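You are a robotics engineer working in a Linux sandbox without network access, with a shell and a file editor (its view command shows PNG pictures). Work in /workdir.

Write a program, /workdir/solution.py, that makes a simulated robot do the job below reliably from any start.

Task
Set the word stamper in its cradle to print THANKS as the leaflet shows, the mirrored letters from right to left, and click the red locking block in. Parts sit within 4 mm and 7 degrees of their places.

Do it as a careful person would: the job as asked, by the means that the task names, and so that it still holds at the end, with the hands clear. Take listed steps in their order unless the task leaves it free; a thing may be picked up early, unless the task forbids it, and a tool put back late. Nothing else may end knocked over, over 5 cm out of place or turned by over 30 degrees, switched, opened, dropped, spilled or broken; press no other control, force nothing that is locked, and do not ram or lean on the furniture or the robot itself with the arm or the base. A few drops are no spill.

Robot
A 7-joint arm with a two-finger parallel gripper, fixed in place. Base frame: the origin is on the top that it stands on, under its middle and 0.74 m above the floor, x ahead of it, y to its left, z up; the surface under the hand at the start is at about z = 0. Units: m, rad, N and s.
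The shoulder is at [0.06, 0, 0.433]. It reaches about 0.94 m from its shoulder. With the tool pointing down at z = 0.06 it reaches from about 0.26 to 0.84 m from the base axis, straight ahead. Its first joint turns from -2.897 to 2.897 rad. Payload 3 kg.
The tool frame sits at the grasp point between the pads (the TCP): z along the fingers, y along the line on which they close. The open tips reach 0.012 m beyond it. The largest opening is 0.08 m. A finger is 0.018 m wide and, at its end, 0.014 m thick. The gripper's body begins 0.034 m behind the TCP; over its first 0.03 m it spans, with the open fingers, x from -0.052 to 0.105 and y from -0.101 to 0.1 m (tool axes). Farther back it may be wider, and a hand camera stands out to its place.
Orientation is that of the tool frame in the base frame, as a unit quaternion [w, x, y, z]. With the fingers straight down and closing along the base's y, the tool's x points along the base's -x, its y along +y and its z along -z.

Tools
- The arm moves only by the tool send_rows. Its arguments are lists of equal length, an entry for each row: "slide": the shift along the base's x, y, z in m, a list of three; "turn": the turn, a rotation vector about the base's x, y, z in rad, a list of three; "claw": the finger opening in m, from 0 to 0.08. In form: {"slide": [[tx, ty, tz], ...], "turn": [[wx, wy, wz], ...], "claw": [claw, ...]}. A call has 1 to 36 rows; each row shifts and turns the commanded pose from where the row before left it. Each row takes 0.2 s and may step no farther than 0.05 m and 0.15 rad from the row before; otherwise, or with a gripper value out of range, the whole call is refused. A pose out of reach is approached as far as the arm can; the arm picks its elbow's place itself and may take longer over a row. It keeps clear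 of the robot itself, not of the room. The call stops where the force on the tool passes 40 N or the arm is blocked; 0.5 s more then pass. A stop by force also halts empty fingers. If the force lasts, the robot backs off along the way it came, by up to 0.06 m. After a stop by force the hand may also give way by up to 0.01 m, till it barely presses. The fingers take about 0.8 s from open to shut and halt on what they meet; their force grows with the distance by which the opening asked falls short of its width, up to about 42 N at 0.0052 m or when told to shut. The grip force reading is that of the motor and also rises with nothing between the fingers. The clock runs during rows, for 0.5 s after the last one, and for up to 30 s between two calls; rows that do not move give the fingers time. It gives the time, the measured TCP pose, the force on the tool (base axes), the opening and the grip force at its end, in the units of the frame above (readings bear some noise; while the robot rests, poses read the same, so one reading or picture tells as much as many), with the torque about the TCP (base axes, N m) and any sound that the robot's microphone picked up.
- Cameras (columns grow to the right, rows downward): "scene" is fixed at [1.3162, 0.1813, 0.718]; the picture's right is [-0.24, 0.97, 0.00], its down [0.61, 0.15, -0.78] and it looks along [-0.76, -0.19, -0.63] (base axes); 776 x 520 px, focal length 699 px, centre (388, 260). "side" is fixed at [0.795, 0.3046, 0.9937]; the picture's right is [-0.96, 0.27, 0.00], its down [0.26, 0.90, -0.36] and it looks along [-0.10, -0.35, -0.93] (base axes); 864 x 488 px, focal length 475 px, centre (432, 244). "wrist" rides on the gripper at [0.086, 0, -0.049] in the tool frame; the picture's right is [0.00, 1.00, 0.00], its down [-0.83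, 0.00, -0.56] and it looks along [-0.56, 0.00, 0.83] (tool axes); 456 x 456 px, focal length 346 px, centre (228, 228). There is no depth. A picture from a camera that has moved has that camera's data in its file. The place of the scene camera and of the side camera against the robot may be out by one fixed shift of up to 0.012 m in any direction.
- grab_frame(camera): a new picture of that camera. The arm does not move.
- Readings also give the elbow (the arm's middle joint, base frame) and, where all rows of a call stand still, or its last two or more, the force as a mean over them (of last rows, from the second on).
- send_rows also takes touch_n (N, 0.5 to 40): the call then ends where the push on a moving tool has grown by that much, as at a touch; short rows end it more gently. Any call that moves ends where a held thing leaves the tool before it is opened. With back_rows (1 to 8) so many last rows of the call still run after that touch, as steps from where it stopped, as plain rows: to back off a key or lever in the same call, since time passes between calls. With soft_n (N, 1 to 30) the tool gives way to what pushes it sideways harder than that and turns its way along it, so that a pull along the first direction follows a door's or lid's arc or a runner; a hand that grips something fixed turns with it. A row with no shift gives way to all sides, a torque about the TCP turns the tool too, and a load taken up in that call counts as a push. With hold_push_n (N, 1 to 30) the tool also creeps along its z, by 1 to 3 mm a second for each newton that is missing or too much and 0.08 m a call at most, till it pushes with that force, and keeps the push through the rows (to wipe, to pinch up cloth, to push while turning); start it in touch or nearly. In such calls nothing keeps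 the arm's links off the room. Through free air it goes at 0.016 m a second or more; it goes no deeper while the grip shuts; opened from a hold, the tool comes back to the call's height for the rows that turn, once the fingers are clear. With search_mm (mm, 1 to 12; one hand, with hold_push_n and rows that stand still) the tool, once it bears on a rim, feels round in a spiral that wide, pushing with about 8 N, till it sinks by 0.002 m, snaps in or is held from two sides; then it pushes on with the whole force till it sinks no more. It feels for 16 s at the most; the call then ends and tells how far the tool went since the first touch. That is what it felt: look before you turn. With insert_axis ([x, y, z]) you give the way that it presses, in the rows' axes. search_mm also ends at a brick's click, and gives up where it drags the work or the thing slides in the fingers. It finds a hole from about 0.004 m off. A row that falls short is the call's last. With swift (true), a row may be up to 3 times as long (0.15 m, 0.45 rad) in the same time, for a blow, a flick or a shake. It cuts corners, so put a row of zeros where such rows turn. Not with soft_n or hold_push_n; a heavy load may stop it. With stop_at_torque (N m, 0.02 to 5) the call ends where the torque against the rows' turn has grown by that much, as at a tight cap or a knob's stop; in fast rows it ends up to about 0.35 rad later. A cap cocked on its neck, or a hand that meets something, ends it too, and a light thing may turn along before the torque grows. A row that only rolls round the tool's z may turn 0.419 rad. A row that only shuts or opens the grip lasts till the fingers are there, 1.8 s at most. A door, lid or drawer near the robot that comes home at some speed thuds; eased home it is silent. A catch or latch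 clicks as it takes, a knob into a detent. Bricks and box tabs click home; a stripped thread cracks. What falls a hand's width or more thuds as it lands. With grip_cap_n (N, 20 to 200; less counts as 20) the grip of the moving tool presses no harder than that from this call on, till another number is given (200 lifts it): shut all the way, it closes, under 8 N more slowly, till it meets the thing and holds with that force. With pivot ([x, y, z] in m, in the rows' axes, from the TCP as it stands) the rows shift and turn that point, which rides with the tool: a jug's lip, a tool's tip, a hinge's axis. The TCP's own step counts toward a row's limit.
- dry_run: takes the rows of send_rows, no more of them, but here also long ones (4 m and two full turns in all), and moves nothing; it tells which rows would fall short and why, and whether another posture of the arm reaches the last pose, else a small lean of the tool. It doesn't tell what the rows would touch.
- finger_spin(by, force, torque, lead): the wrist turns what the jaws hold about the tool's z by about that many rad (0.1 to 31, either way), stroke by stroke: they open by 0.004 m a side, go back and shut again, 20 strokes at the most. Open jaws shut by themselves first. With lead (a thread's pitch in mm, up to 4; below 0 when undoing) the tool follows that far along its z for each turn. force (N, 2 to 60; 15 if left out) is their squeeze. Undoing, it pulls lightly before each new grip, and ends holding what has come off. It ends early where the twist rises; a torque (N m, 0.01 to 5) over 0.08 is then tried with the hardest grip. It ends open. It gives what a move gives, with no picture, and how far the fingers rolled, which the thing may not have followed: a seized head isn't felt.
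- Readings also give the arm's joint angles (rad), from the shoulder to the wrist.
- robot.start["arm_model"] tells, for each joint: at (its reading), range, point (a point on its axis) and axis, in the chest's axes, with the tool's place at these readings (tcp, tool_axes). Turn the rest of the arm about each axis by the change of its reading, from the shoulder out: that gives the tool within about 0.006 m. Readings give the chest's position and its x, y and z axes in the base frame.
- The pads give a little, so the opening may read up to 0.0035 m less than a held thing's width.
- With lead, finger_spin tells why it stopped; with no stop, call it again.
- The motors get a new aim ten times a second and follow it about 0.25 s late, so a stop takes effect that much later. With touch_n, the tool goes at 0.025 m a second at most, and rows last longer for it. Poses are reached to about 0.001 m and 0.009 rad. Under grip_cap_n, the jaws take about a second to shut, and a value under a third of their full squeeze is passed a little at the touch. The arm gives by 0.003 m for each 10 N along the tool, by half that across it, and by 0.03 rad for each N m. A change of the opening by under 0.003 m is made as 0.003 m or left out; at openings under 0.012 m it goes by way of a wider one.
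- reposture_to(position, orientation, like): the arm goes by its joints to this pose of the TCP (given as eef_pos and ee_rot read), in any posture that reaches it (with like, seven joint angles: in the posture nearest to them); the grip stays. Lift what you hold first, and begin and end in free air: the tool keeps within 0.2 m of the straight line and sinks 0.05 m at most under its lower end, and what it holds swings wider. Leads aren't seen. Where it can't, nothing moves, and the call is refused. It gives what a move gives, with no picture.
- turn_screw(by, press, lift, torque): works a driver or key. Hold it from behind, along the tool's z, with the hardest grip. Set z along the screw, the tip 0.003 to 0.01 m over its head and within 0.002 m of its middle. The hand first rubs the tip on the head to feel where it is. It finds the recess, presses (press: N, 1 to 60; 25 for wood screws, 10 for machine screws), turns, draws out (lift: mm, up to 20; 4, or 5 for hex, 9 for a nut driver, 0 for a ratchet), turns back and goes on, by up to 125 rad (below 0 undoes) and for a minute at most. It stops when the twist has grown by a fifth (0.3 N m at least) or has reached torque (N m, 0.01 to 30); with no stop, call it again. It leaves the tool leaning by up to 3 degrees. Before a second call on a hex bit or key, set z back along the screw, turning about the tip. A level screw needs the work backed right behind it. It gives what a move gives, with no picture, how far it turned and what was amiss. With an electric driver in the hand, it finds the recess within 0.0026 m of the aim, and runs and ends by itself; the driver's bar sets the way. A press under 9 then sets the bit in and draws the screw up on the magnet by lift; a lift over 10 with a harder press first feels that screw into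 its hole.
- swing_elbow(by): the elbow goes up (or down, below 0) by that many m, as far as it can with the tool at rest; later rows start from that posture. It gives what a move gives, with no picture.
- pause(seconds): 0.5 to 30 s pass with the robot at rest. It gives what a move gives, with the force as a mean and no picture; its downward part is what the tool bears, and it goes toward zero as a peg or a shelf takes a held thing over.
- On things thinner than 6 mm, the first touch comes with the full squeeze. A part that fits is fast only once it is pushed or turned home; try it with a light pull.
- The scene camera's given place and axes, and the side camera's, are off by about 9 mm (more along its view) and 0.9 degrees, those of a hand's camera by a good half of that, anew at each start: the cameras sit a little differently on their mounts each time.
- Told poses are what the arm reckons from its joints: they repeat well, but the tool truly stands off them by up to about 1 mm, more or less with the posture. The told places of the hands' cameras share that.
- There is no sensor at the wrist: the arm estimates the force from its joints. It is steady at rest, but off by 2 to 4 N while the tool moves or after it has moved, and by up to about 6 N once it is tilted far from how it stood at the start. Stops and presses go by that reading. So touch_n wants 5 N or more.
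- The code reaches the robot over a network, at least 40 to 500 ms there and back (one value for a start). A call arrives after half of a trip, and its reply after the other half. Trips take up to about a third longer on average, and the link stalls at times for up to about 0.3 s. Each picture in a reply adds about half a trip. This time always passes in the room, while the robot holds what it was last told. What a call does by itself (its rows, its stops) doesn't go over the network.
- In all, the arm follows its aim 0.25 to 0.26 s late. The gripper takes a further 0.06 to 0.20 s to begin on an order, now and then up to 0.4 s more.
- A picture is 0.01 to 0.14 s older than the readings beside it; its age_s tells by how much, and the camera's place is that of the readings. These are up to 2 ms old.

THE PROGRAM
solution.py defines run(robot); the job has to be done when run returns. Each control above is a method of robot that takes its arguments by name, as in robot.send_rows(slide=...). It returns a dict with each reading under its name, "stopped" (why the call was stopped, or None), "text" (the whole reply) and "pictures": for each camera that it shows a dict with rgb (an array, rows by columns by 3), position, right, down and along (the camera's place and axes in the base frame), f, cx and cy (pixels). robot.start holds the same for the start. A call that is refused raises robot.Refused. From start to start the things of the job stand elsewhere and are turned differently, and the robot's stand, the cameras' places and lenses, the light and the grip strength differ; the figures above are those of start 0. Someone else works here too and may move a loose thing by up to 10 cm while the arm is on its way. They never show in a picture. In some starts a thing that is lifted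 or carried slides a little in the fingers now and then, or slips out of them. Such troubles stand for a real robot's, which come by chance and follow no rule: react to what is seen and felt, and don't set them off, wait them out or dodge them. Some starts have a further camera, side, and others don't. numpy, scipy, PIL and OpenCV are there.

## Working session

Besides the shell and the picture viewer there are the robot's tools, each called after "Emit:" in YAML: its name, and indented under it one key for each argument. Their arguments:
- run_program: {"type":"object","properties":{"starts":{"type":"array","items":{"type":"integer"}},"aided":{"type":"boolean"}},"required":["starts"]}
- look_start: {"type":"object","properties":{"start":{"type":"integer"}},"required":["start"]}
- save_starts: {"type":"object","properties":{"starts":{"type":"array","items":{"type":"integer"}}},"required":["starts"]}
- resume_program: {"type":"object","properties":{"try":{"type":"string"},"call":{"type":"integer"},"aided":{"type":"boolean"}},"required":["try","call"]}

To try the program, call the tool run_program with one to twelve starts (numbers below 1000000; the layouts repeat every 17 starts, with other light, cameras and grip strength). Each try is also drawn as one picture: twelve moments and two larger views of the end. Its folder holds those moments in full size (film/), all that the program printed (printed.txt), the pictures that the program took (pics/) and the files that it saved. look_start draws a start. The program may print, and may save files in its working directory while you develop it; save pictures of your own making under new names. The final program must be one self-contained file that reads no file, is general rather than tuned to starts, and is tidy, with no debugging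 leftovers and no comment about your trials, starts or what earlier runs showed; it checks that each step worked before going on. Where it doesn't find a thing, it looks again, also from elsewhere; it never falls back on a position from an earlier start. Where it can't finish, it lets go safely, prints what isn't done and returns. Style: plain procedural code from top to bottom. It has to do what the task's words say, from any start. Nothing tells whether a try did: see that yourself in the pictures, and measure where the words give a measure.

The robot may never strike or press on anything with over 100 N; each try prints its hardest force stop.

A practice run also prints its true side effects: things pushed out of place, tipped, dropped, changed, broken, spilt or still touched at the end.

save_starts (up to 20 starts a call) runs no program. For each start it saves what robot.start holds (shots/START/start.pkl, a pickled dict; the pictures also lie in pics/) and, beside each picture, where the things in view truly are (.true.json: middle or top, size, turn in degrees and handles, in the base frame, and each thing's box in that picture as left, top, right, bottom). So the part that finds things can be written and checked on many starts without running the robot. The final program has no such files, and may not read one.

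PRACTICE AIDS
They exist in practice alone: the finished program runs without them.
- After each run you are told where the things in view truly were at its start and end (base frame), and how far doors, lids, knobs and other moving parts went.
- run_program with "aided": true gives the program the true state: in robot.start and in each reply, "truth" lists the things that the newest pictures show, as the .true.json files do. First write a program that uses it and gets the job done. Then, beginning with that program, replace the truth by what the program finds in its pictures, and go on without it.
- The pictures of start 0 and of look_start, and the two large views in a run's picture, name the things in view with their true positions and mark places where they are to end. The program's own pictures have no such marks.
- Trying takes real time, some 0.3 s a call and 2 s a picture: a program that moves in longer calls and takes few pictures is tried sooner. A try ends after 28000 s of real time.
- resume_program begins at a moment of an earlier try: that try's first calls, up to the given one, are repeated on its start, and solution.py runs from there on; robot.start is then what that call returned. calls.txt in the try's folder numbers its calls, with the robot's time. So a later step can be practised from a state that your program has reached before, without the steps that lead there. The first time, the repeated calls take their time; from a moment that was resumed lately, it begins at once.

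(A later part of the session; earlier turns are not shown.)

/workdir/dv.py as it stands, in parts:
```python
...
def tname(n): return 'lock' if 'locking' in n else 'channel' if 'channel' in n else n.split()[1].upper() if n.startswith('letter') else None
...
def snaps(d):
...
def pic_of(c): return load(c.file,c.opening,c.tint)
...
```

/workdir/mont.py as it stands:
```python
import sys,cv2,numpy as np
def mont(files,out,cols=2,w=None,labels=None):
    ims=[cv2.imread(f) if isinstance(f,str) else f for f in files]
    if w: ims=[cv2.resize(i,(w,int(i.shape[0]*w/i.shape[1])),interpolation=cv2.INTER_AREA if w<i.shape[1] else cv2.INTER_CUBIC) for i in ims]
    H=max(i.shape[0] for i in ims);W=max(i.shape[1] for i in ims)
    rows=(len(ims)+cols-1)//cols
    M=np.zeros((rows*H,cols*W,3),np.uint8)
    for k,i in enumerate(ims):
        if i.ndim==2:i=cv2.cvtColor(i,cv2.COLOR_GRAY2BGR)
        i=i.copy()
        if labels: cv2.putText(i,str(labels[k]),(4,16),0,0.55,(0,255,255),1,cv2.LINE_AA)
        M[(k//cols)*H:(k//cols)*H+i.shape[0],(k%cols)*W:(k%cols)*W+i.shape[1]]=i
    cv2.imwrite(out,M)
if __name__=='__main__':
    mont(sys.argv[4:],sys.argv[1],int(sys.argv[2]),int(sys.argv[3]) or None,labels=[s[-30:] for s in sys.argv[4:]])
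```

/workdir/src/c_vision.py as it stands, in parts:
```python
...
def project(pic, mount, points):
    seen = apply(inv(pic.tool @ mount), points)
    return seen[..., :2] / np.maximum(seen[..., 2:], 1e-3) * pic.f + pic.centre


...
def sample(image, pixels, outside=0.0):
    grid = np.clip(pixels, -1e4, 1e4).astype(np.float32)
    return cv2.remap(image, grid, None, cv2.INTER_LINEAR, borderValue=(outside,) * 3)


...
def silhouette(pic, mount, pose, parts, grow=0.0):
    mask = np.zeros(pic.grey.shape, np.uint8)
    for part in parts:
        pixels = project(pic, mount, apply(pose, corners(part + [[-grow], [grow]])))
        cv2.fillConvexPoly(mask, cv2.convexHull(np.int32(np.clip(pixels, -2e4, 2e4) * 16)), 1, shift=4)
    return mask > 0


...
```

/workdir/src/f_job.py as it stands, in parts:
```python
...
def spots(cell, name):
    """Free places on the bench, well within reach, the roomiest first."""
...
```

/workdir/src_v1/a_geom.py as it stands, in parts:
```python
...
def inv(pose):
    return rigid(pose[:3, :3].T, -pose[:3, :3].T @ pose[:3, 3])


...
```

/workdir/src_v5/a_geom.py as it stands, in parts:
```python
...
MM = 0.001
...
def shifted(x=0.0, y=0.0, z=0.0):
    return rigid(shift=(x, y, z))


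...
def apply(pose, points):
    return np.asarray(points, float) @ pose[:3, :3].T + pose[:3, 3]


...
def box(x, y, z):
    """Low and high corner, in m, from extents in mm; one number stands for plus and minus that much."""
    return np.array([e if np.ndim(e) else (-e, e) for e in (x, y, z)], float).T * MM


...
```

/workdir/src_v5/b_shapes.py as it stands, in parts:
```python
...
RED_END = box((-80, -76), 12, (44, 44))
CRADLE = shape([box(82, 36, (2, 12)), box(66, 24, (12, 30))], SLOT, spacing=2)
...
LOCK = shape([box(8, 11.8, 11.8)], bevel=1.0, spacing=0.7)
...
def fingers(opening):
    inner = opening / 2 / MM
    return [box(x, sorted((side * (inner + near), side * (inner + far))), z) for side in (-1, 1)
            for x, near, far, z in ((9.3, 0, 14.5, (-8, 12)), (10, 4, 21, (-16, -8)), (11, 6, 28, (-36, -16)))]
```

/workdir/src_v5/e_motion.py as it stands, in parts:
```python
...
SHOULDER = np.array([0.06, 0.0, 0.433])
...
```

View /workdir/v/snaps.png

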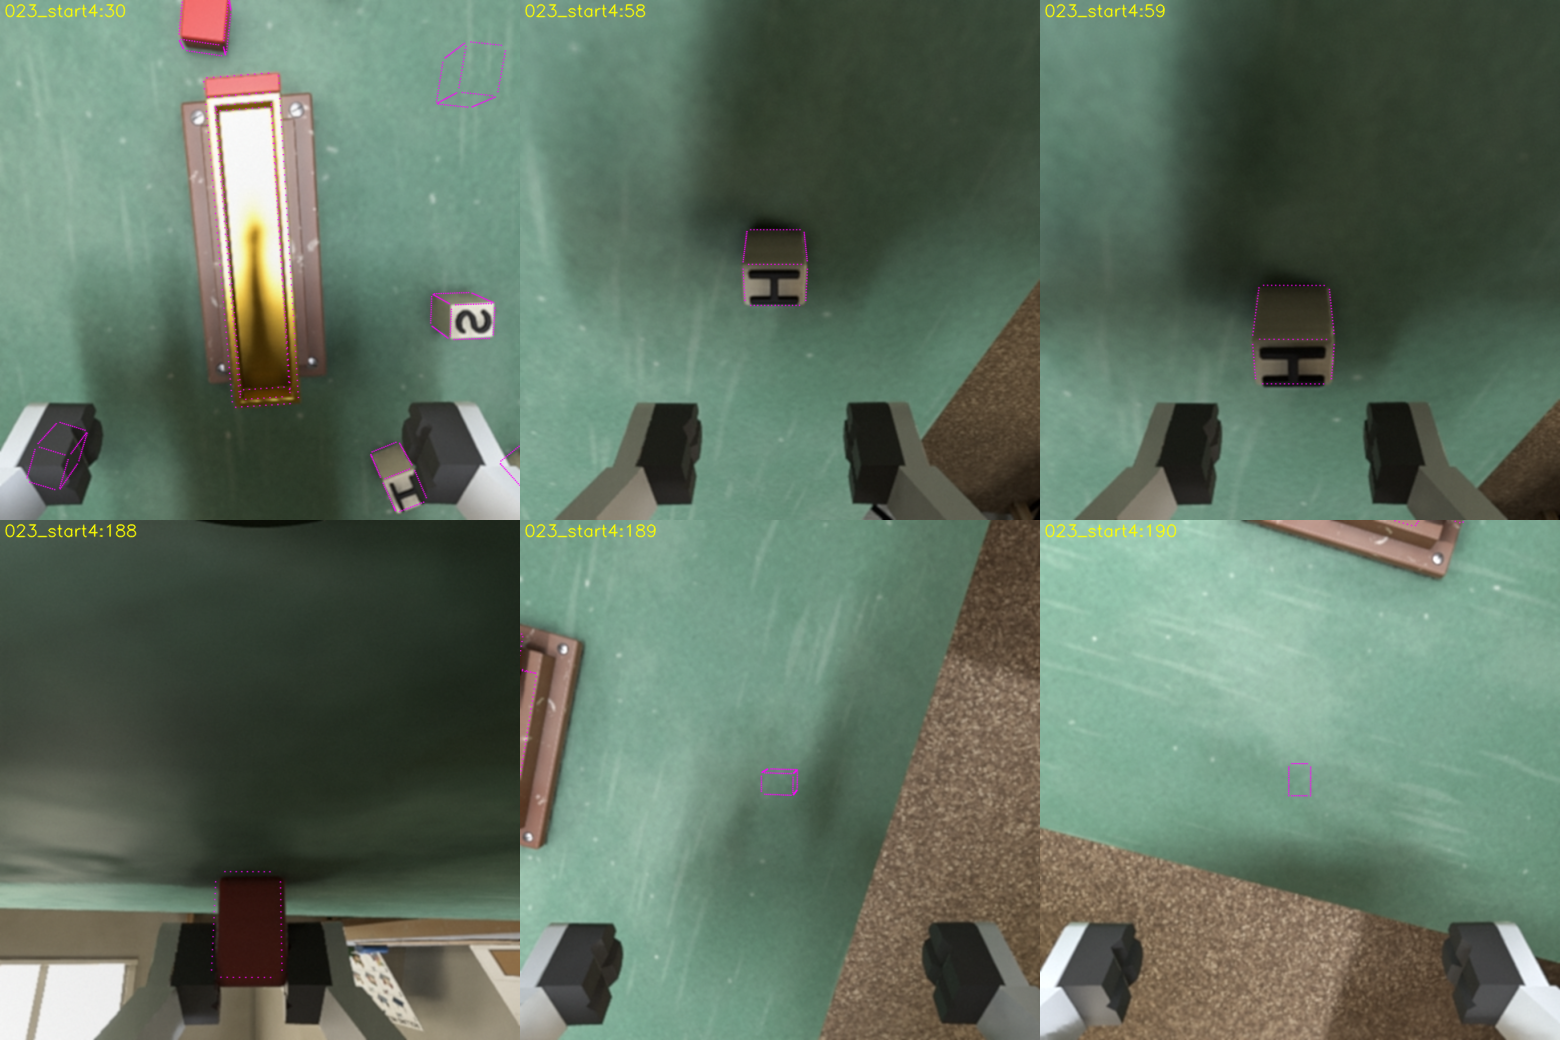

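View /workdir/runs/023_start4/film.png

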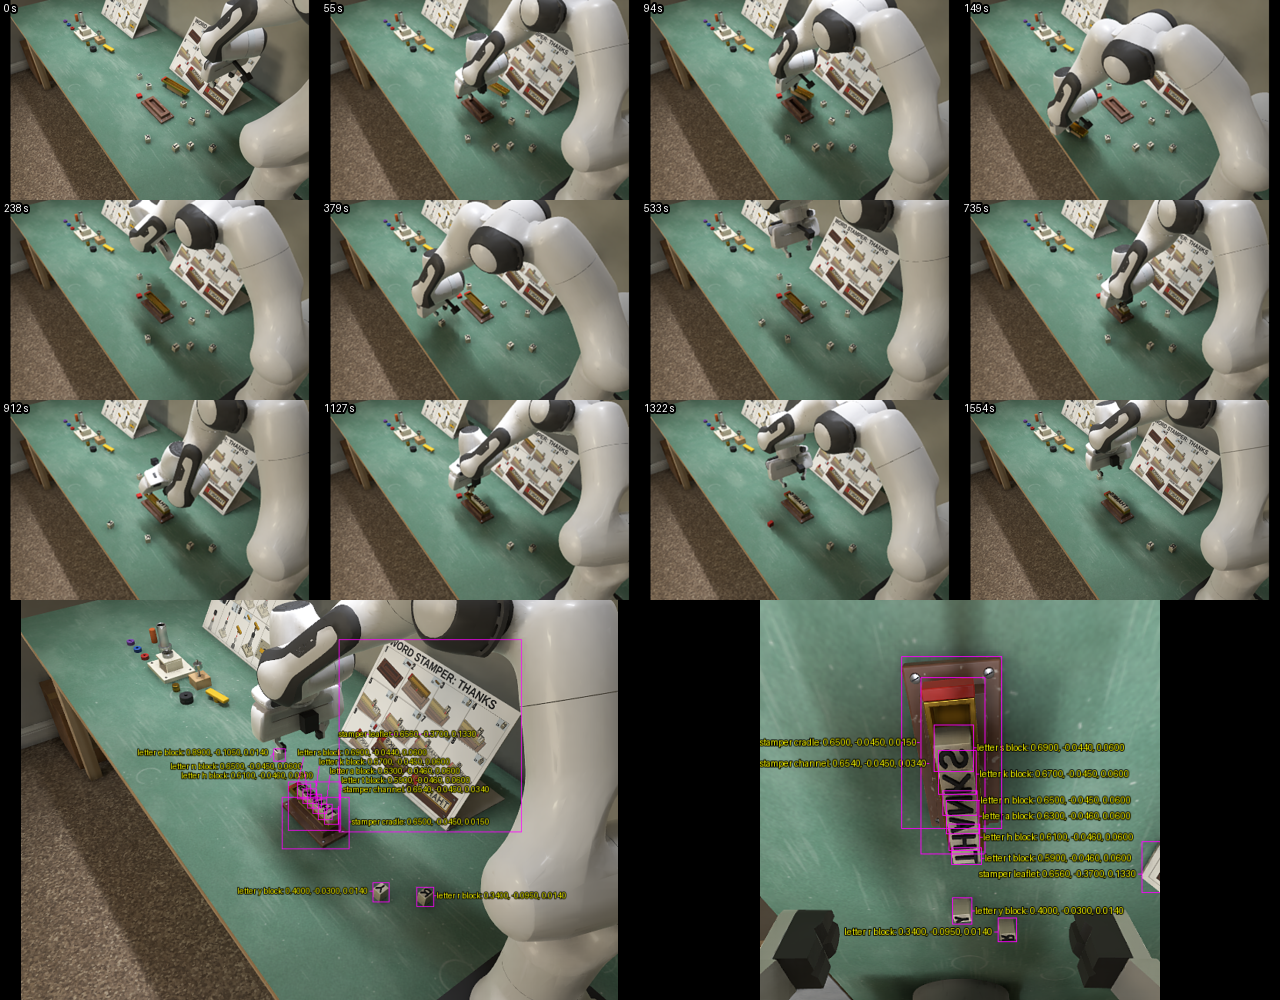

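```bash
cd /workdir && cat > t42.py <<'E'
from dv import *
import re
for d in sorted(glob.glob('runs/016*')+glob.glob('runs/019*')+glob.glob('runs/02[23]*')):
    S=snaps(d)
    ns=[int(re.match(r'\[(\d+)\]',l).group(1)) for l in open(d+'/log.txt') if 'seated channel' in l]
    out=[]
    for n in ns[:2]+ns[-2:]:
        c=S[n];p=pic_of(c)
        def f(face):
            pts=np.stack(np.meshgrid(*np.linspace(*face,5).T),-1).reshape(1,-1,3)
            px=project(p,c.mount,apply(c.poses['channel'],pts))
            return np.median(sample(p.redness,px)),np.median(sample(p.yellowness,px)),np.median(sample(p.grey,px))
        out.append('%.2f/%.2f/%3d|%.2f/%.2f'%(f(RED_END)+f(box((70,73),12,(44,44)))[:2]))
    if 'lock' in S[max(S)].poses and ns: 
        pts=np.stack(np.meshgrid(*np.linspace(*box(5,8,(11.5,11.5)),5).T),-1).reshape(1,-1,3)
        px=project(p,c.mount,apply(c.poses['channel']@shifted(-.0601,0,.0458),pts)); out.append('lock %.2f/%.2f'%(np.median(sample(p.redness,px)),np.median(sample(p.yellowness,px))))
    print(d[5:],*out)
E
python t42.py
```

```text
016_start0 0.92/-0.16/154|0.66/1.13 0.93/-0.18/158|0.32/-0.00 0.92/-0.18/157|0.33/0.00 0.89/-0.20/148|0.33/-0.00 lock 0.92/-0.19
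016_start12 0.88/-0.16/127|0.71/1.12 0.89/-0.17/133|0.35/0.02 0.89/-0.16/138|0.36/0.03 0.87/-0.18/129|0.35/0.02 lock 0.87/-0.18
016_start14 0.91/-0.17/164|0.53/0.83 0.90/-0.18/169|0.33/-0.01 0.90/-0.18/161|0.32/-0.02 0.88/-0.20/164|0.33/-0.01 lock 0.88/-0.19
016_start16 0.98/-0.21/134|0.55/0.92 0.97/-0.21/129|0.35/0.04 0.97/-0.22/143|0.35/0.04 0.93/-0.24/125|0.34/0.02 lock 0.96/-0.22
016_start2 0.91/-0.16/148|0.45/0.62 0.91/-0.17/146|0.33/-0.01 0.90/-0.17/166|0.32/-0.02 0.87/-0.19/157|0.33/-0.01 lock 0.86/-0.19
016_start3 0.99/-0.21/131|0.57/0.95 0.99/-0.21/121|0.36/0.03 0.98/-0.21/123|0.36/0.03 0.92/-0.22/111|0.36/0.03 lock 0.96/-0.22
019_start18
019_start21 1.02/-0.18/ 98|0.51/0.84 1.02/-0.18/ 97|0.32/-0.00 1.01/-0.17/ 94|0.32/-0.01 0.95/-0.19/ 96|0.31/-0.03 lock 0.98/-0.18
019_start23 1.00/-0.21/103|0.55/0.94 0.99/-0.21/111|0.36/0.02 0.98/-0.21/111|0.36/0.03 0.94/-0.23/108|0.36/0.02 lock 0.96/-0.23
019_start26 0.95/-0.21/142|0.57/0.97 0.94/-0.21/130|0.36/0.02 0.94/-0.21/140|0.36/0.01 0.90/-0.23/135|0.36/0.02 lock 0.93/-0.22
019_start27 0.98/-0.20/135|0.53/0.84 0.99/-0.21/143|0.35/0.01 0.98/-0.21/143|0.35/0.03 0.94/-0.23/126|0.34/0.02 lock 0.99/-0.22
019_start30 0.89/-0.16/155|0.51/0.76 0.89/-0.16/148|0.34/0.00 0.89/-0.16/147|0.34/0.01 0.86/-0.18/143|0.33/0.01 lock 0.86/-0.18
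022_start35 0.90/-0.16/120|0.57/0.95 0.89/-0.16/129|0.39/0.05 0.90/-0.16/126|0.39/0.06 0.87/-0.19/123|0.38/0.04 lock 0.85/-0.18
022_start39 0.87/-0.15/158|0.29/0.32 0.88/-0.17/155|0.35/0.02 0.87/-0.16/157|0.36/0.04 0.85/-0.18/143|0.36/0.04 lock 0.89/-0.17
022_start41 0.98/-0.19/115|0.55/0.92 0.99/-0.19/113|0.34/-0.00 0.98/-0.19/118|0.34/0.00 0.95/-0.21/119|0.34/-0.01 lock 0.96/-0.20
022_start42 1.00/-0.16/121|0.54/0.93 1.01/-0.17/115|0.32/-0.01 0.99/-0.16/125|0.32/-0.02 0.95/-0.18/109|0.32/-0.01 lock 1.00/-0.17
022_start45 0.91/-0.16/151|0.54/0.87 0.91/-0.16/155|0.35/0.01 0.91/-0.16/148|0.35/0.01 0.87/-0.18/139|0.35/0.01 lock 0.88/-0.18
022_start50 1.01/-0.20/119|0.52/0.86 1.01/-0.20/121|0.33/0.01 1.01/-0.20/113|0.33/0.01 0.96/-0.22/118|0.33/0.02 lock 0.99/-0.21
023_start1 0.80/-0.19/172|0.50/0.79 1.22/-0.10/113|0.47/0.76 0.75/-0.22/180|0.34/0.01 1.17/-0.11/ 98|0.31/-0.02 lock 1.19/-0.11
023_start4 0.81/-0.15/173|0.52/0.87 1.05/-0.13/ 68|0.39/0.46 0.79/-0.14/174|0.36/0.02 1.05/-0.12/ 72|0.31/-0.05 lock 0.54/0.86
023_start6 0.76/-0.16/172|0.45/0.73 1.18/-0.11/105|0.43/0.47 1.17/-0.12/106|0.23/-0.10 0.84/-0.18/153|0.31/-0.04 lock 0.82/-0.18
```

```bash
cd /workdir && cat > t43.py <<'E'
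from dv import *
seen=set()
for d in sorted(glob.glob('runs/0[12]*'),reverse=True):
    k=d.split('start')[1]
    if k in seen: continue
    try: S=snaps(d)
    except Exception as e: continue
    if len(S)<30: continue
    seen.add(k)
    ref=S[13]
    if 'lock' not in ref.poses: print(d,'no lock'); continue
    L=[];W=[];E=[];Bz=[]
    for n in range(1,12):
        c=S[n];p=pic_of(c);q=p.redness-p.yellowness
        fing=silhouette(p,ref.mount,p.tool,fingers(.08),4*MM)
        def get(pose,parts,g=-2*MM):
            m=silhouette(p,ref.mount,pose,parts,g)&~fing&(p.redness>.2)
            return m if m.sum()>40 else None
        m=get(ref.poses['lock'],LOCK.parts,-3*MM)
        if m is not None: L.append((np.percentile(p.redness[m],25),np.percentile(q[m],25)))
        m=get(ref.cradle,CRADLE.parts)
        if m is not None: W.append((np.percentile(p.redness[m],98),np.percentile(q[m],98)))
        if 'channel' in ref.poses:
            m=get(ref.poses['channel'],[box(50,11,(0,30))])
            if m is not None: Bz.append((np.percentile(p.redness[m],95),np.percentile(q[m],95)))
    print(d[5:],'lock min',np.min(L,0),'wood max',np.max(W,0),'handle max',np.max(Bz,0) if Bz else '')
E
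python t43.py
```

```text
023_start6 lock min [1.   1.14] wood max [0.69 0.61] handle max [0.52 0.19]
023_start4 lock min [0.8  0.94] wood max [0.76 0.6 ] handle max [0.61 0.21]
023_start1 lock min [0.94 1.12] wood max [0.7 0.6] handle max [0.57 0.22]
022_start50 lock min [1.08 1.17] wood max [0.71 0.61] handle max [0.53 0.25]
022_start45 lock min [0.91 1.07] wood max [0.73 0.6 ] handle max [0.61 0.24]
022_start42 lock min [1.21 1.31] wood max [0.7  0.62] handle max [0.54 0.3 ]
022_start41 lock min [1.13 1.24] wood max [0.72 0.61] handle max [0.6  0.33]
022_start39 lock min [1.15 1.09] wood max [0.75 0.61] handle max [0.61 0.22]
022_start35 lock min [0.97 1.11] wood max [0.77 0.63] handle max [0.58 0.18]
021_start7 lock min [1.11 1.23] wood max [0.7  0.63] handle max [0.59 0.34]
021_start18 lock min [1.01 1.14] wood max [0.73 0.61] handle max [0.57 0.22]
021_start12 lock min [0.98 1.05] wood max [0.75 0.61] handle max [0.56 0.2 ]
020_start5 lock min [1.11 1.1 ] wood max [0.72 0.59] handle max [0.56 0.18]
020_start3 lock min [1.11 1.24] wood max [0.72 0.61] handle max [0.55 0.19]
019_start30 lock min [1.12 1.23] wood max [0.77 0.64] handle max [0.57 0.17]
019_start27 lock min [1.18 1.15] wood max [0.7  0.63] handle max [0.52 0.22]
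019_start26 lock min [1.16 1.16] wood max [0.72 0.63] handle max [0.62 0.27]
019_start23 lock min [1.19 1.24] wood max [0.73 0.63] handle max [0.56 0.19]
019_start21 lock min [0.99 0.98] wood max [0.69 0.6 ] handle max [0.63 0.29]
018_start9 lock min [1.18 1.23] wood max [0.69 0.63] handle max [0.58 0.29]
018_start2 lock min [1.14 1.17] wood max [0.72 0.6 ] handle max [1.51 1.35]
018_start14 lock min [1.08 1.19] wood max [0.68 0.62] handle max [0.53 0.28]
017_start11 lock min [1.06 1.12] wood max [0.71 0.61] handle max [0.58 0.23]
016_start16 lock min [1.01 1.16] wood max [0.72 0.62] handle max [0.54 0.24]
016_start0 lock min [1.03 1.  ] wood max [0.72 0.61] handle max [0.62 0.27]
014_start8 lock min [1.12 1.13] wood max [0.74 0.6 ] handle max [0.5 0.2]
014_start10 lock min [1.11 1.05] wood max [0.71 0.62] handle max [0.53 0.19]
```

```bash
cd /workdir && for d in runs/01[4-9]* runs/02*; do grep -h " track " $d/log.txt | awk -v d=${d#runs/} '$4<0.58{print d,$0}' | tr -s ' ' | cut -c1-80; done | awk '$5>0.0' | sort -k5,5n | head -70; cat runs/01[4-9]*/log.txt runs/02*/log.txt | grep " track " | awk '{h[int($4*10)]++} END{for(k=0;k<=10;k++) print k/10,h[k]}'
```

```text
018_start2 [31] track T 0.03 [-0.4 -3.1 0. 0. -0. -0.8]
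021_start12 [33] track channel 0.03 [-2.7 1.9 -0.1 0. -0. -0.8]
016_start12 [13] track channel 0.08 [ 0.7 1.1 -0. -0. 0. -1. ]
014_start11 [34] track A 0.12 [ 6.1 0.8 0. -0. -0. 19.7]
020_start18 [104] track channel 0.15 [-5.6 1.8 0. -0. 0. -0.4]
021_start12 [44] track channel 0.15 [ 0.7 -1.1 0. 0. 0. 0.6]
020_start18 [168] track channel 0.16 [-4.5 1.8 -0. 0. -0. -0.2]
020_start18 [238] track channel 0.16 [-4. 1.7 -0. -0. -0. -0.2]
020_start18 [259] track channel 0.16 [-4.1 1.7 -0. 0. -0. -0.3]
020_start18 [273] track channel 0.16 [-4.5 1.7 -0. 0. -0. -0.1]
020_start18 [294] track channel 0.16 [-4.3 1.6 -0. 0. -0. -0.2]
020_start18 [322] track channel 0.16 [-6.2 2. 0. -0. 0. -0.2]
020_start18 [400] track channel 0.16 [-4.4 1.4 -0. 0. -0. -0.2]
020_start18 [407] track channel 0.16 [-4.4 1.7 -0. 0. -0. -0.2]
020_start18 [97] track channel 0.16 [-6.1 1.9 0. -0. 0. -0.4]
016_start0 [65] track lock 0.17 [-0. -1.7 9.5 -3.4 -0. -0. ]
020_start18 [125] track channel 0.17 [-6.3 1.7 0. -0. 0. -0.1]
020_start18 [132] track channel 0.17 [-5.8 1.4 0. 0. 0. -0.2]
020_start18 [139] track channel 0.17 [-5.8 2. 0. -0. 0. -0.2]
020_start18 [175] track channel 0.17 [-6.1 1.5 0. -0. 0. -0.2]
020_start18 [182] track channel 0.17 [-4.2 1.6 -0. -0. -0. -0.2]
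020_start18 [189] track channel 0.17 [-4. 1.6 -0. -0. -0. -0.2]
020_start18 [196] track channel 0.17 [-4.1 1.5 -0. 0. -0. -0.1]
020_start18 [217] track channel 0.17 [-6. 1.9 0. 0. 0. -0.2]
020_start18 [224] track channel 0.17 [-6. 1.7 0. -0. 0. -0.2]
020_start18 [245] track channel 0.17 [-4.4 1.8 -0. 0. -0. -0.2]
020_start18 [266] track channel 0.17 [-6.3 1.7 0. -0. 0. -0.2]
020_start18 [301] track channel 0.17 [-4.3 1.7 -0. -0. -0. -0.2]
020_start18 [308] track channel 0.17 [-4. 1.4 -0. 0. 0. -0.2]
020_start18 [315] track channel 0.17 [-4.5 1.8 -0. 0. -0. -0.2]
020_start18 [365] track channel 0.17 [-3.9 1.6 -0. 0. 0. -0.2]
020_start18 [379] track channel 0.17 [-4.2 1.7 -0. 0. -0. -0.2]
020_start18 [421] track channel 0.17 [-4. 1.7 -0. 0. -0. -0.1]
020_start18 [436] track channel 0.17 [-4. 2. -0. -0. -0. -0.2]
020_start18 [83] track channel 0.17 [-6.1 1.7 0. -0. 0. -0.3]
020_start18 [90] track channel 0.17 [-5.8 1.8 0. -0. 0. -0.2]
020_start18 [111] track channel 0.18 [-6.1 1.5 0. -0. 0. -0.1]
020_start18 [118] track channel 0.18 [-5.8 1.3 0. -0. 0. -0.2]
020_start18 [146] track channel 0.18 [-6. 1.3 0. -0. 0. -0.2]
020_start18 [161] track channel 0.18 [-5.9 1.7 0. -0. 0. -0.1]
020_start18 [210] track channel 0.18 [-6.3 1.4 0. -0. 0. -0.2]
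020_start18 [231] track channel 0.18 [-6. 1.6 0. -0. 0. -0.2]
020_start18 [252] track channel 0.18 [-5.5 1.5 0. 0. 0. -0.1]
020_start18 [280] track channel 0.18 [-6.1 1.3 0. -0. 0. -0.2]
020_start18 [287] track channel 0.18 [-5.9 1.2 0. -0. 0. -0.1]
020_start18 [329] track channel 0.18 [-6. 1.3 0. -0. 0. -0.2]
020_start18 [336] track channel 0.18 [-5.8 1.6 0. -0. 0. -0.2]
020_start18 [343] track channel 0.18 [-6. 1.4 0. -0. 0. -0.2]
020_start18 [358] track channel 0.18 [-5.9 1.6 0. -0. 0. -0.2]
020_start18 [372] track channel 0.18 [-6.2 1.4 0. -0. 0. -0.2]
020_start18 [393] track channel 0.18 [-5.9 1.5 0. -0. 0. -0.2]
020_start18 [414] track channel 0.18 [-5.5 1.4 0. -0. 0. -0.2]
020_start18 [443] track channel 0.18 [-5.8 1.7 0. -0. 0. -0.2]
020_start18 [69] track channel 0.18 [-6.1 1.3 0. -0. 0. -0.1]
020_start18 [76] track channel 0.18 [-5.9 1.6 0. -0. 0. -0.2]
020_start18 [203] track channel 0.19 [-5.7 1.7 0. -0. 0. -0.1]
020_start18 [386] track channel 0.19 [-6. 1.1 0. 0. 0. -0.1]
020_start18 [154] track channel 0.2 [-5.6 1.9 0. 0. 0. -0.1]
020_start18 [429] track channel 0.21 [-5.4 1.9 0. -0. 0. -0.2]
019_start27 [12] track channel 0.31 [-1.5 0.7 0. -0. 0. -0.3]
014_start7 [116] track S 0.36 [ 8. -0.4 -0. 0.1 0. 9.7]
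020_start18 [351] track channel 0.36 [-4.4 0.1 -0. 0. -0. 0.1]
023_start4 [95] track H 0.45 [ 2.2 0.2 0. 0. -0. -1.2]
014_start5 [131] track S 0.47 [ 5.1 0. -0. 0. 0. 6.6]
023_start4 [71] track H 0.47 [ 2.7 0.2 0. 0. 0. -1.7]
023_start4 [77] track H 0.47 [ 2.5 0.1 0. 0. 0. -1.7]
023_start4 [89] track H 0.47 [ 2.3 0.1 0. 0. 0. -1.2]
023_start4 [59] track H 0.48 [ 2. 0.2 0. 0. 0. -1.1]
023_start4 [65] track H 0.48 [ 2.3 0.4 0. 0. -0. -0.9]
023_start4 [83] track H 0.5 [ 1.8 0.1 0. 0. -0. -1.1]
0 12
0.1 54
0.2 2
0.3 3
0.4 7
0.5 8
0.6 157
0.7 562
0.8 533
0.9 55
1 grep: runs/015_start5/log.txt: No such file or directory
```

```bash
cd /workdir && cat > t44.py <<'E'
from dv import *
exec(open('/workdir/src/f_job.py').read())
ims=[];lab=[]
for d in ['023_start4','023_start1','023_start6','022_start35','022_start39','022_start41','022_start42','022_start45']:
    S=snaps('runs/'+d);c=S[13];c.overviews=[pic_of(S[n]) for n in (1,2,3)]
    Y,X=np.mgrid[400:-500:-2,-450:450:2]*MM
    P=apply(c.cradle,np.dstack([X,Y,0*X]))
    im=np.zeros(X.shape+(3,),np.float32)
    for p in c.overviews[::-1]:
        px=project(p,c.mount,P);v=sample(np.float32(p.rgb[:,:,::-1]),px,-1.0);ok=(v[...,0]>=0)&~(sample(np.float32(silhouette(p,c.mount,p.tool,fingers(.08),3*MM)),px)>0);im[ok]=v[ok]
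    im=np.uint8(im.clip(0,255))
    for k,s in enumerate(spots(c,'lock')[:8]):
        x,y=(inv(c.cradle)@s)[:2,3]/MM;cv2.circle(im,(int((x+450)/2),int((400-y)/2)),3,(0,0,255) if k==0 else (255,0,255),-1)
    x,y=apply(inv(c.cradle),SHOULDER)[:2]/MM
    ims.append(im);lab.append(d+' sh %d %d'%(x,y))
mont(ims,'v/snaps.png',4,None,lab)
E
python t44.py
```

```text
(no output)
```

View /workdir/v/snaps.png

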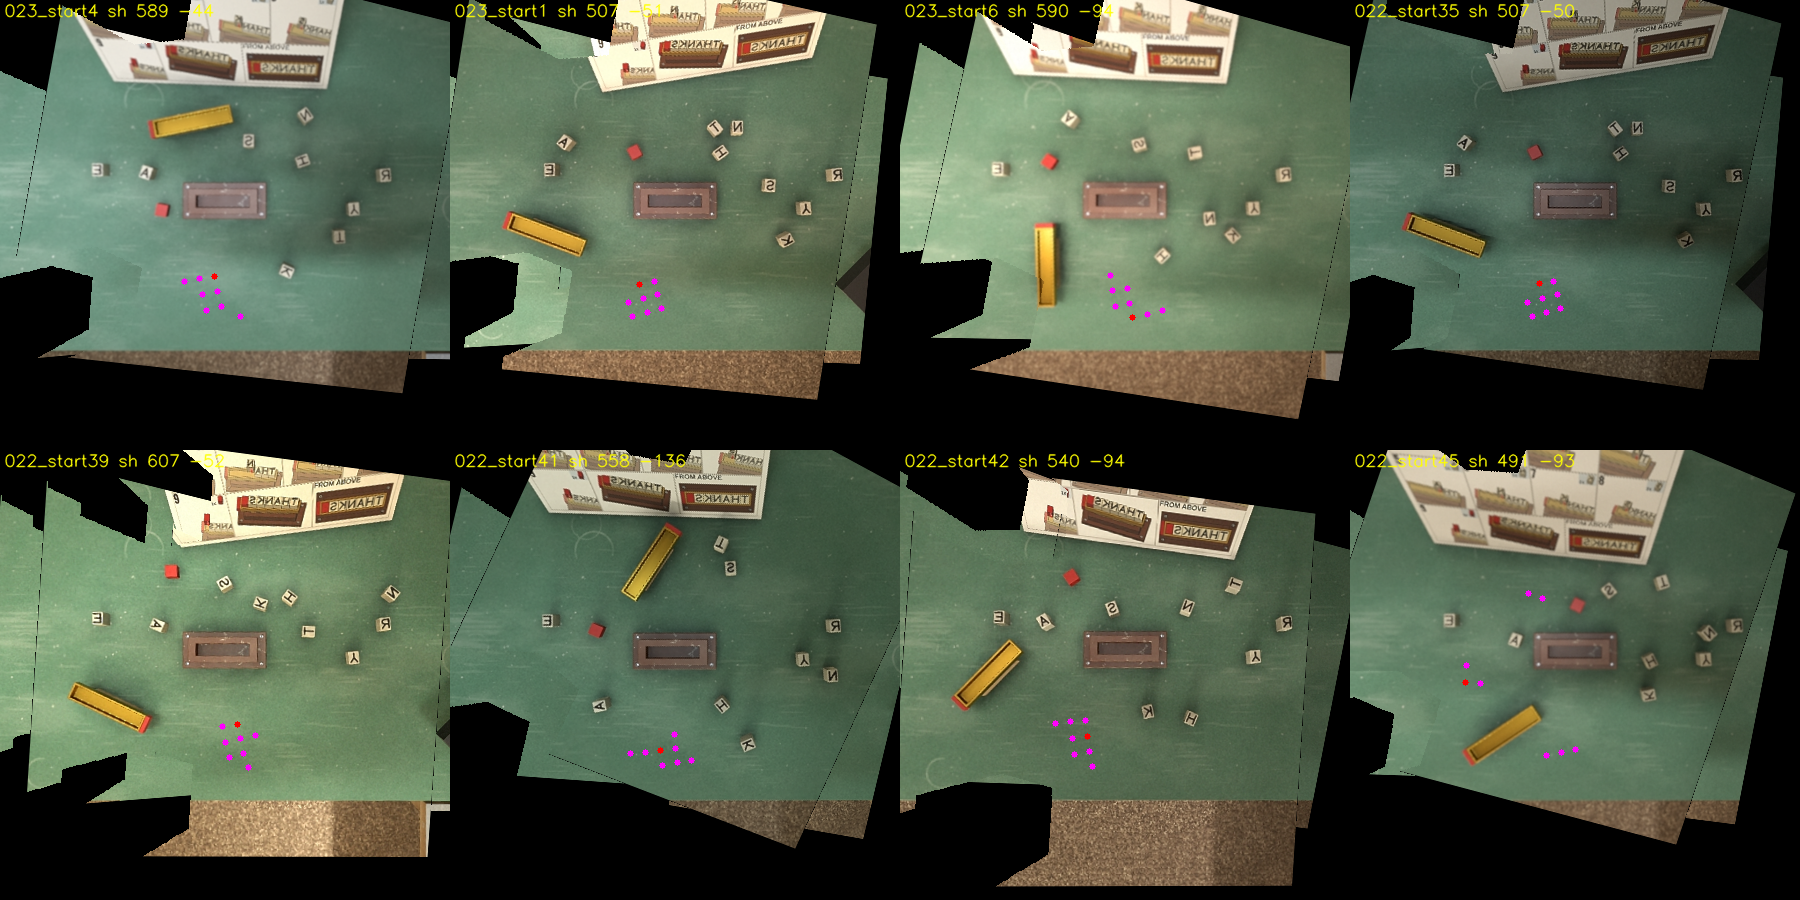

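```bash
cd /workdir && cat > t45.py <<'E'
from dv import *
import re
rows=[]
for d in sorted(glob.glob('runs/01[2-9]*')+glob.glob('runs/02*')):
    try: S=snaps(d); L=open(d+'/log.txt').read().splitlines()
    except Exception as e: continue
    for i,l in enumerate(L):
        if ' DROP ' not in l or any('FORCED' in k for k in L[max(0,i-3):i]): continue
        n=int(re.match(r'\[(\d+)\]',l).group(1)); name=l.split()[2]
        v=np.array(re.findall(r'\[([^\]]*)\]',l)[1].split(),float)[:3]/1000
        end=None
        for k in range(n+1,min(n+25,max(S)+1)):
            for t in S[k].truth or []:
                if tname(t['name'])==name: end=np.array(t['centre'])
            if end is not None: break
        cr=S[n].cradle
        a=apply(inv(cr),v)/MM
        if end is None: print(d[5:],name,a.round(),'??'); continue
        b=apply(inv(cr),end)/MM
        print(d[5:],name,a.round(),'->',b.round(),round(np.linalg.norm((a-b)[:2])))
E
python t45.py
```

```text
012_start4 K [  62. -154.   90.] -> [ 105. -148.   14.] 43
012_start4 lock [-45. -53. 120.] -> [-29. -83.   8.] 33
012_start4 lock [ -48. -144.   90.] -> [-113. -171.    8.] 71
012_start4 lock [-30. -82. 118.] -> [ 85. -70.   8.] 116
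013_start4 lock [   2. -160.   91.] -> [ -18. -131.   12.] 35
013_start4 lock [-33. -88. 115.] -> [-77. -91.  12.] 44
013_start4 lock [  13. -158.  115.] -> [  40. -159.    8.] 27
013_start5 H [127. 101. 115.] -> [144. 122.  10.] 27
013_start5 K [ 72.  91. 115.] -> [88. 68. 10.] 28
014_start10 S [-47. -25. 109.] -> [-62. -76.  11.] 53
014_start10 S [-46. -81. 102.] -> [-46. -78.  10.] 3
014_start5 K [  4.  33. 116.] -> [-27. 112.  10.] 85
014_start5 K [  28. -157.   33.] -> [  54. -207.   13.] 56
014_start6 channel [-129. -110.   92.] -> [-132. -122.   23.] 12
014_start6 K [210. -67.  42.] -> [205. -66.  14.] 5
014_start8 N [ 20.  32. 115.] -> [35. 53. 14.] 26
014_start8 lock [ -73. -103.   90.] -> [-84. -86.  12.] 20
014_start8 lock [ -49. -168.   37.] -> [ -46. -171.   13.] 3
014_start8 lock [ -47. -169.   90.] -> [ -49. -167.   13.] 3
014_start8 S [-99. -42. 102.] -> [-41.   1.  60.] 72
014_start8 lock [ -56. -112.  116.] -> [ -3. -64.  12.] 72
014_start8 lock [ -53. -169.   61.] -> [-228. -190.   12.] 176
014_start8 lock [ -61. -175.   91.] -> [-60. -87.   8.] 88
016_start3 lock [ -18. -123.  116.] -> [ -51. -155.    9.] 46
019_start18 channel [-108.   -3.   96.] -> [-149.   23.   19.] 48
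019_start26 lock [  17. -108.  115.] -> [120. -95.  12.] 103
019_start26 lock [-32. -51. 105.] -> [ -59. -147.    8.] 100
019_start27 channel [ -59. -178.   61.] -> [ -61. -178.   22.] 3
019_start27 S [ -33. -151.  116.] -> [ -15. -169.   14.] 25
019_start27 lock [-109.  -12.   90.] -> [-124.   28.    8.] 42
020_start18 channel [ -42. -172.   90.] -> [ -53. -110.   15.] 63
020_start3 channel [-52. -24.  93.] -> [-65. -94.  15.] 71
020_start5 channel [  31. -178.   61.] -> [  35. -177.   23.] 4
020_start5 channel [   3. -141.   91.] -> [   2. -152.   23.] 11
020_start5 channel [-51. -46.  91.] -> [-14. -93.  16.] 60
021_start7 channel [  -6. -217.   90.] -> [  -1. -159.   14.] 59
022_start41 lock [ -39. -174.   91.] -> [-20. -70.   8.] 106
023_start4 channel [-52.  20.  94.] -> [-76.  66.  22.] 53
023_start4 lock [  23. -213.   55.] -> [  71. -395. -726.] 188
023_start6 T [ 85.  47. 101.] -> [143. 172.  12.] 139
023_start6 T [ 80. 100.  90.] -> [101. 128.  12.] 35
023_start6 A [-35.  53. 103.] -> [ 13. 188.  10.] 144
023_start6 S [-12.  56. 115.] -> [11. 94. 14.] 45
```

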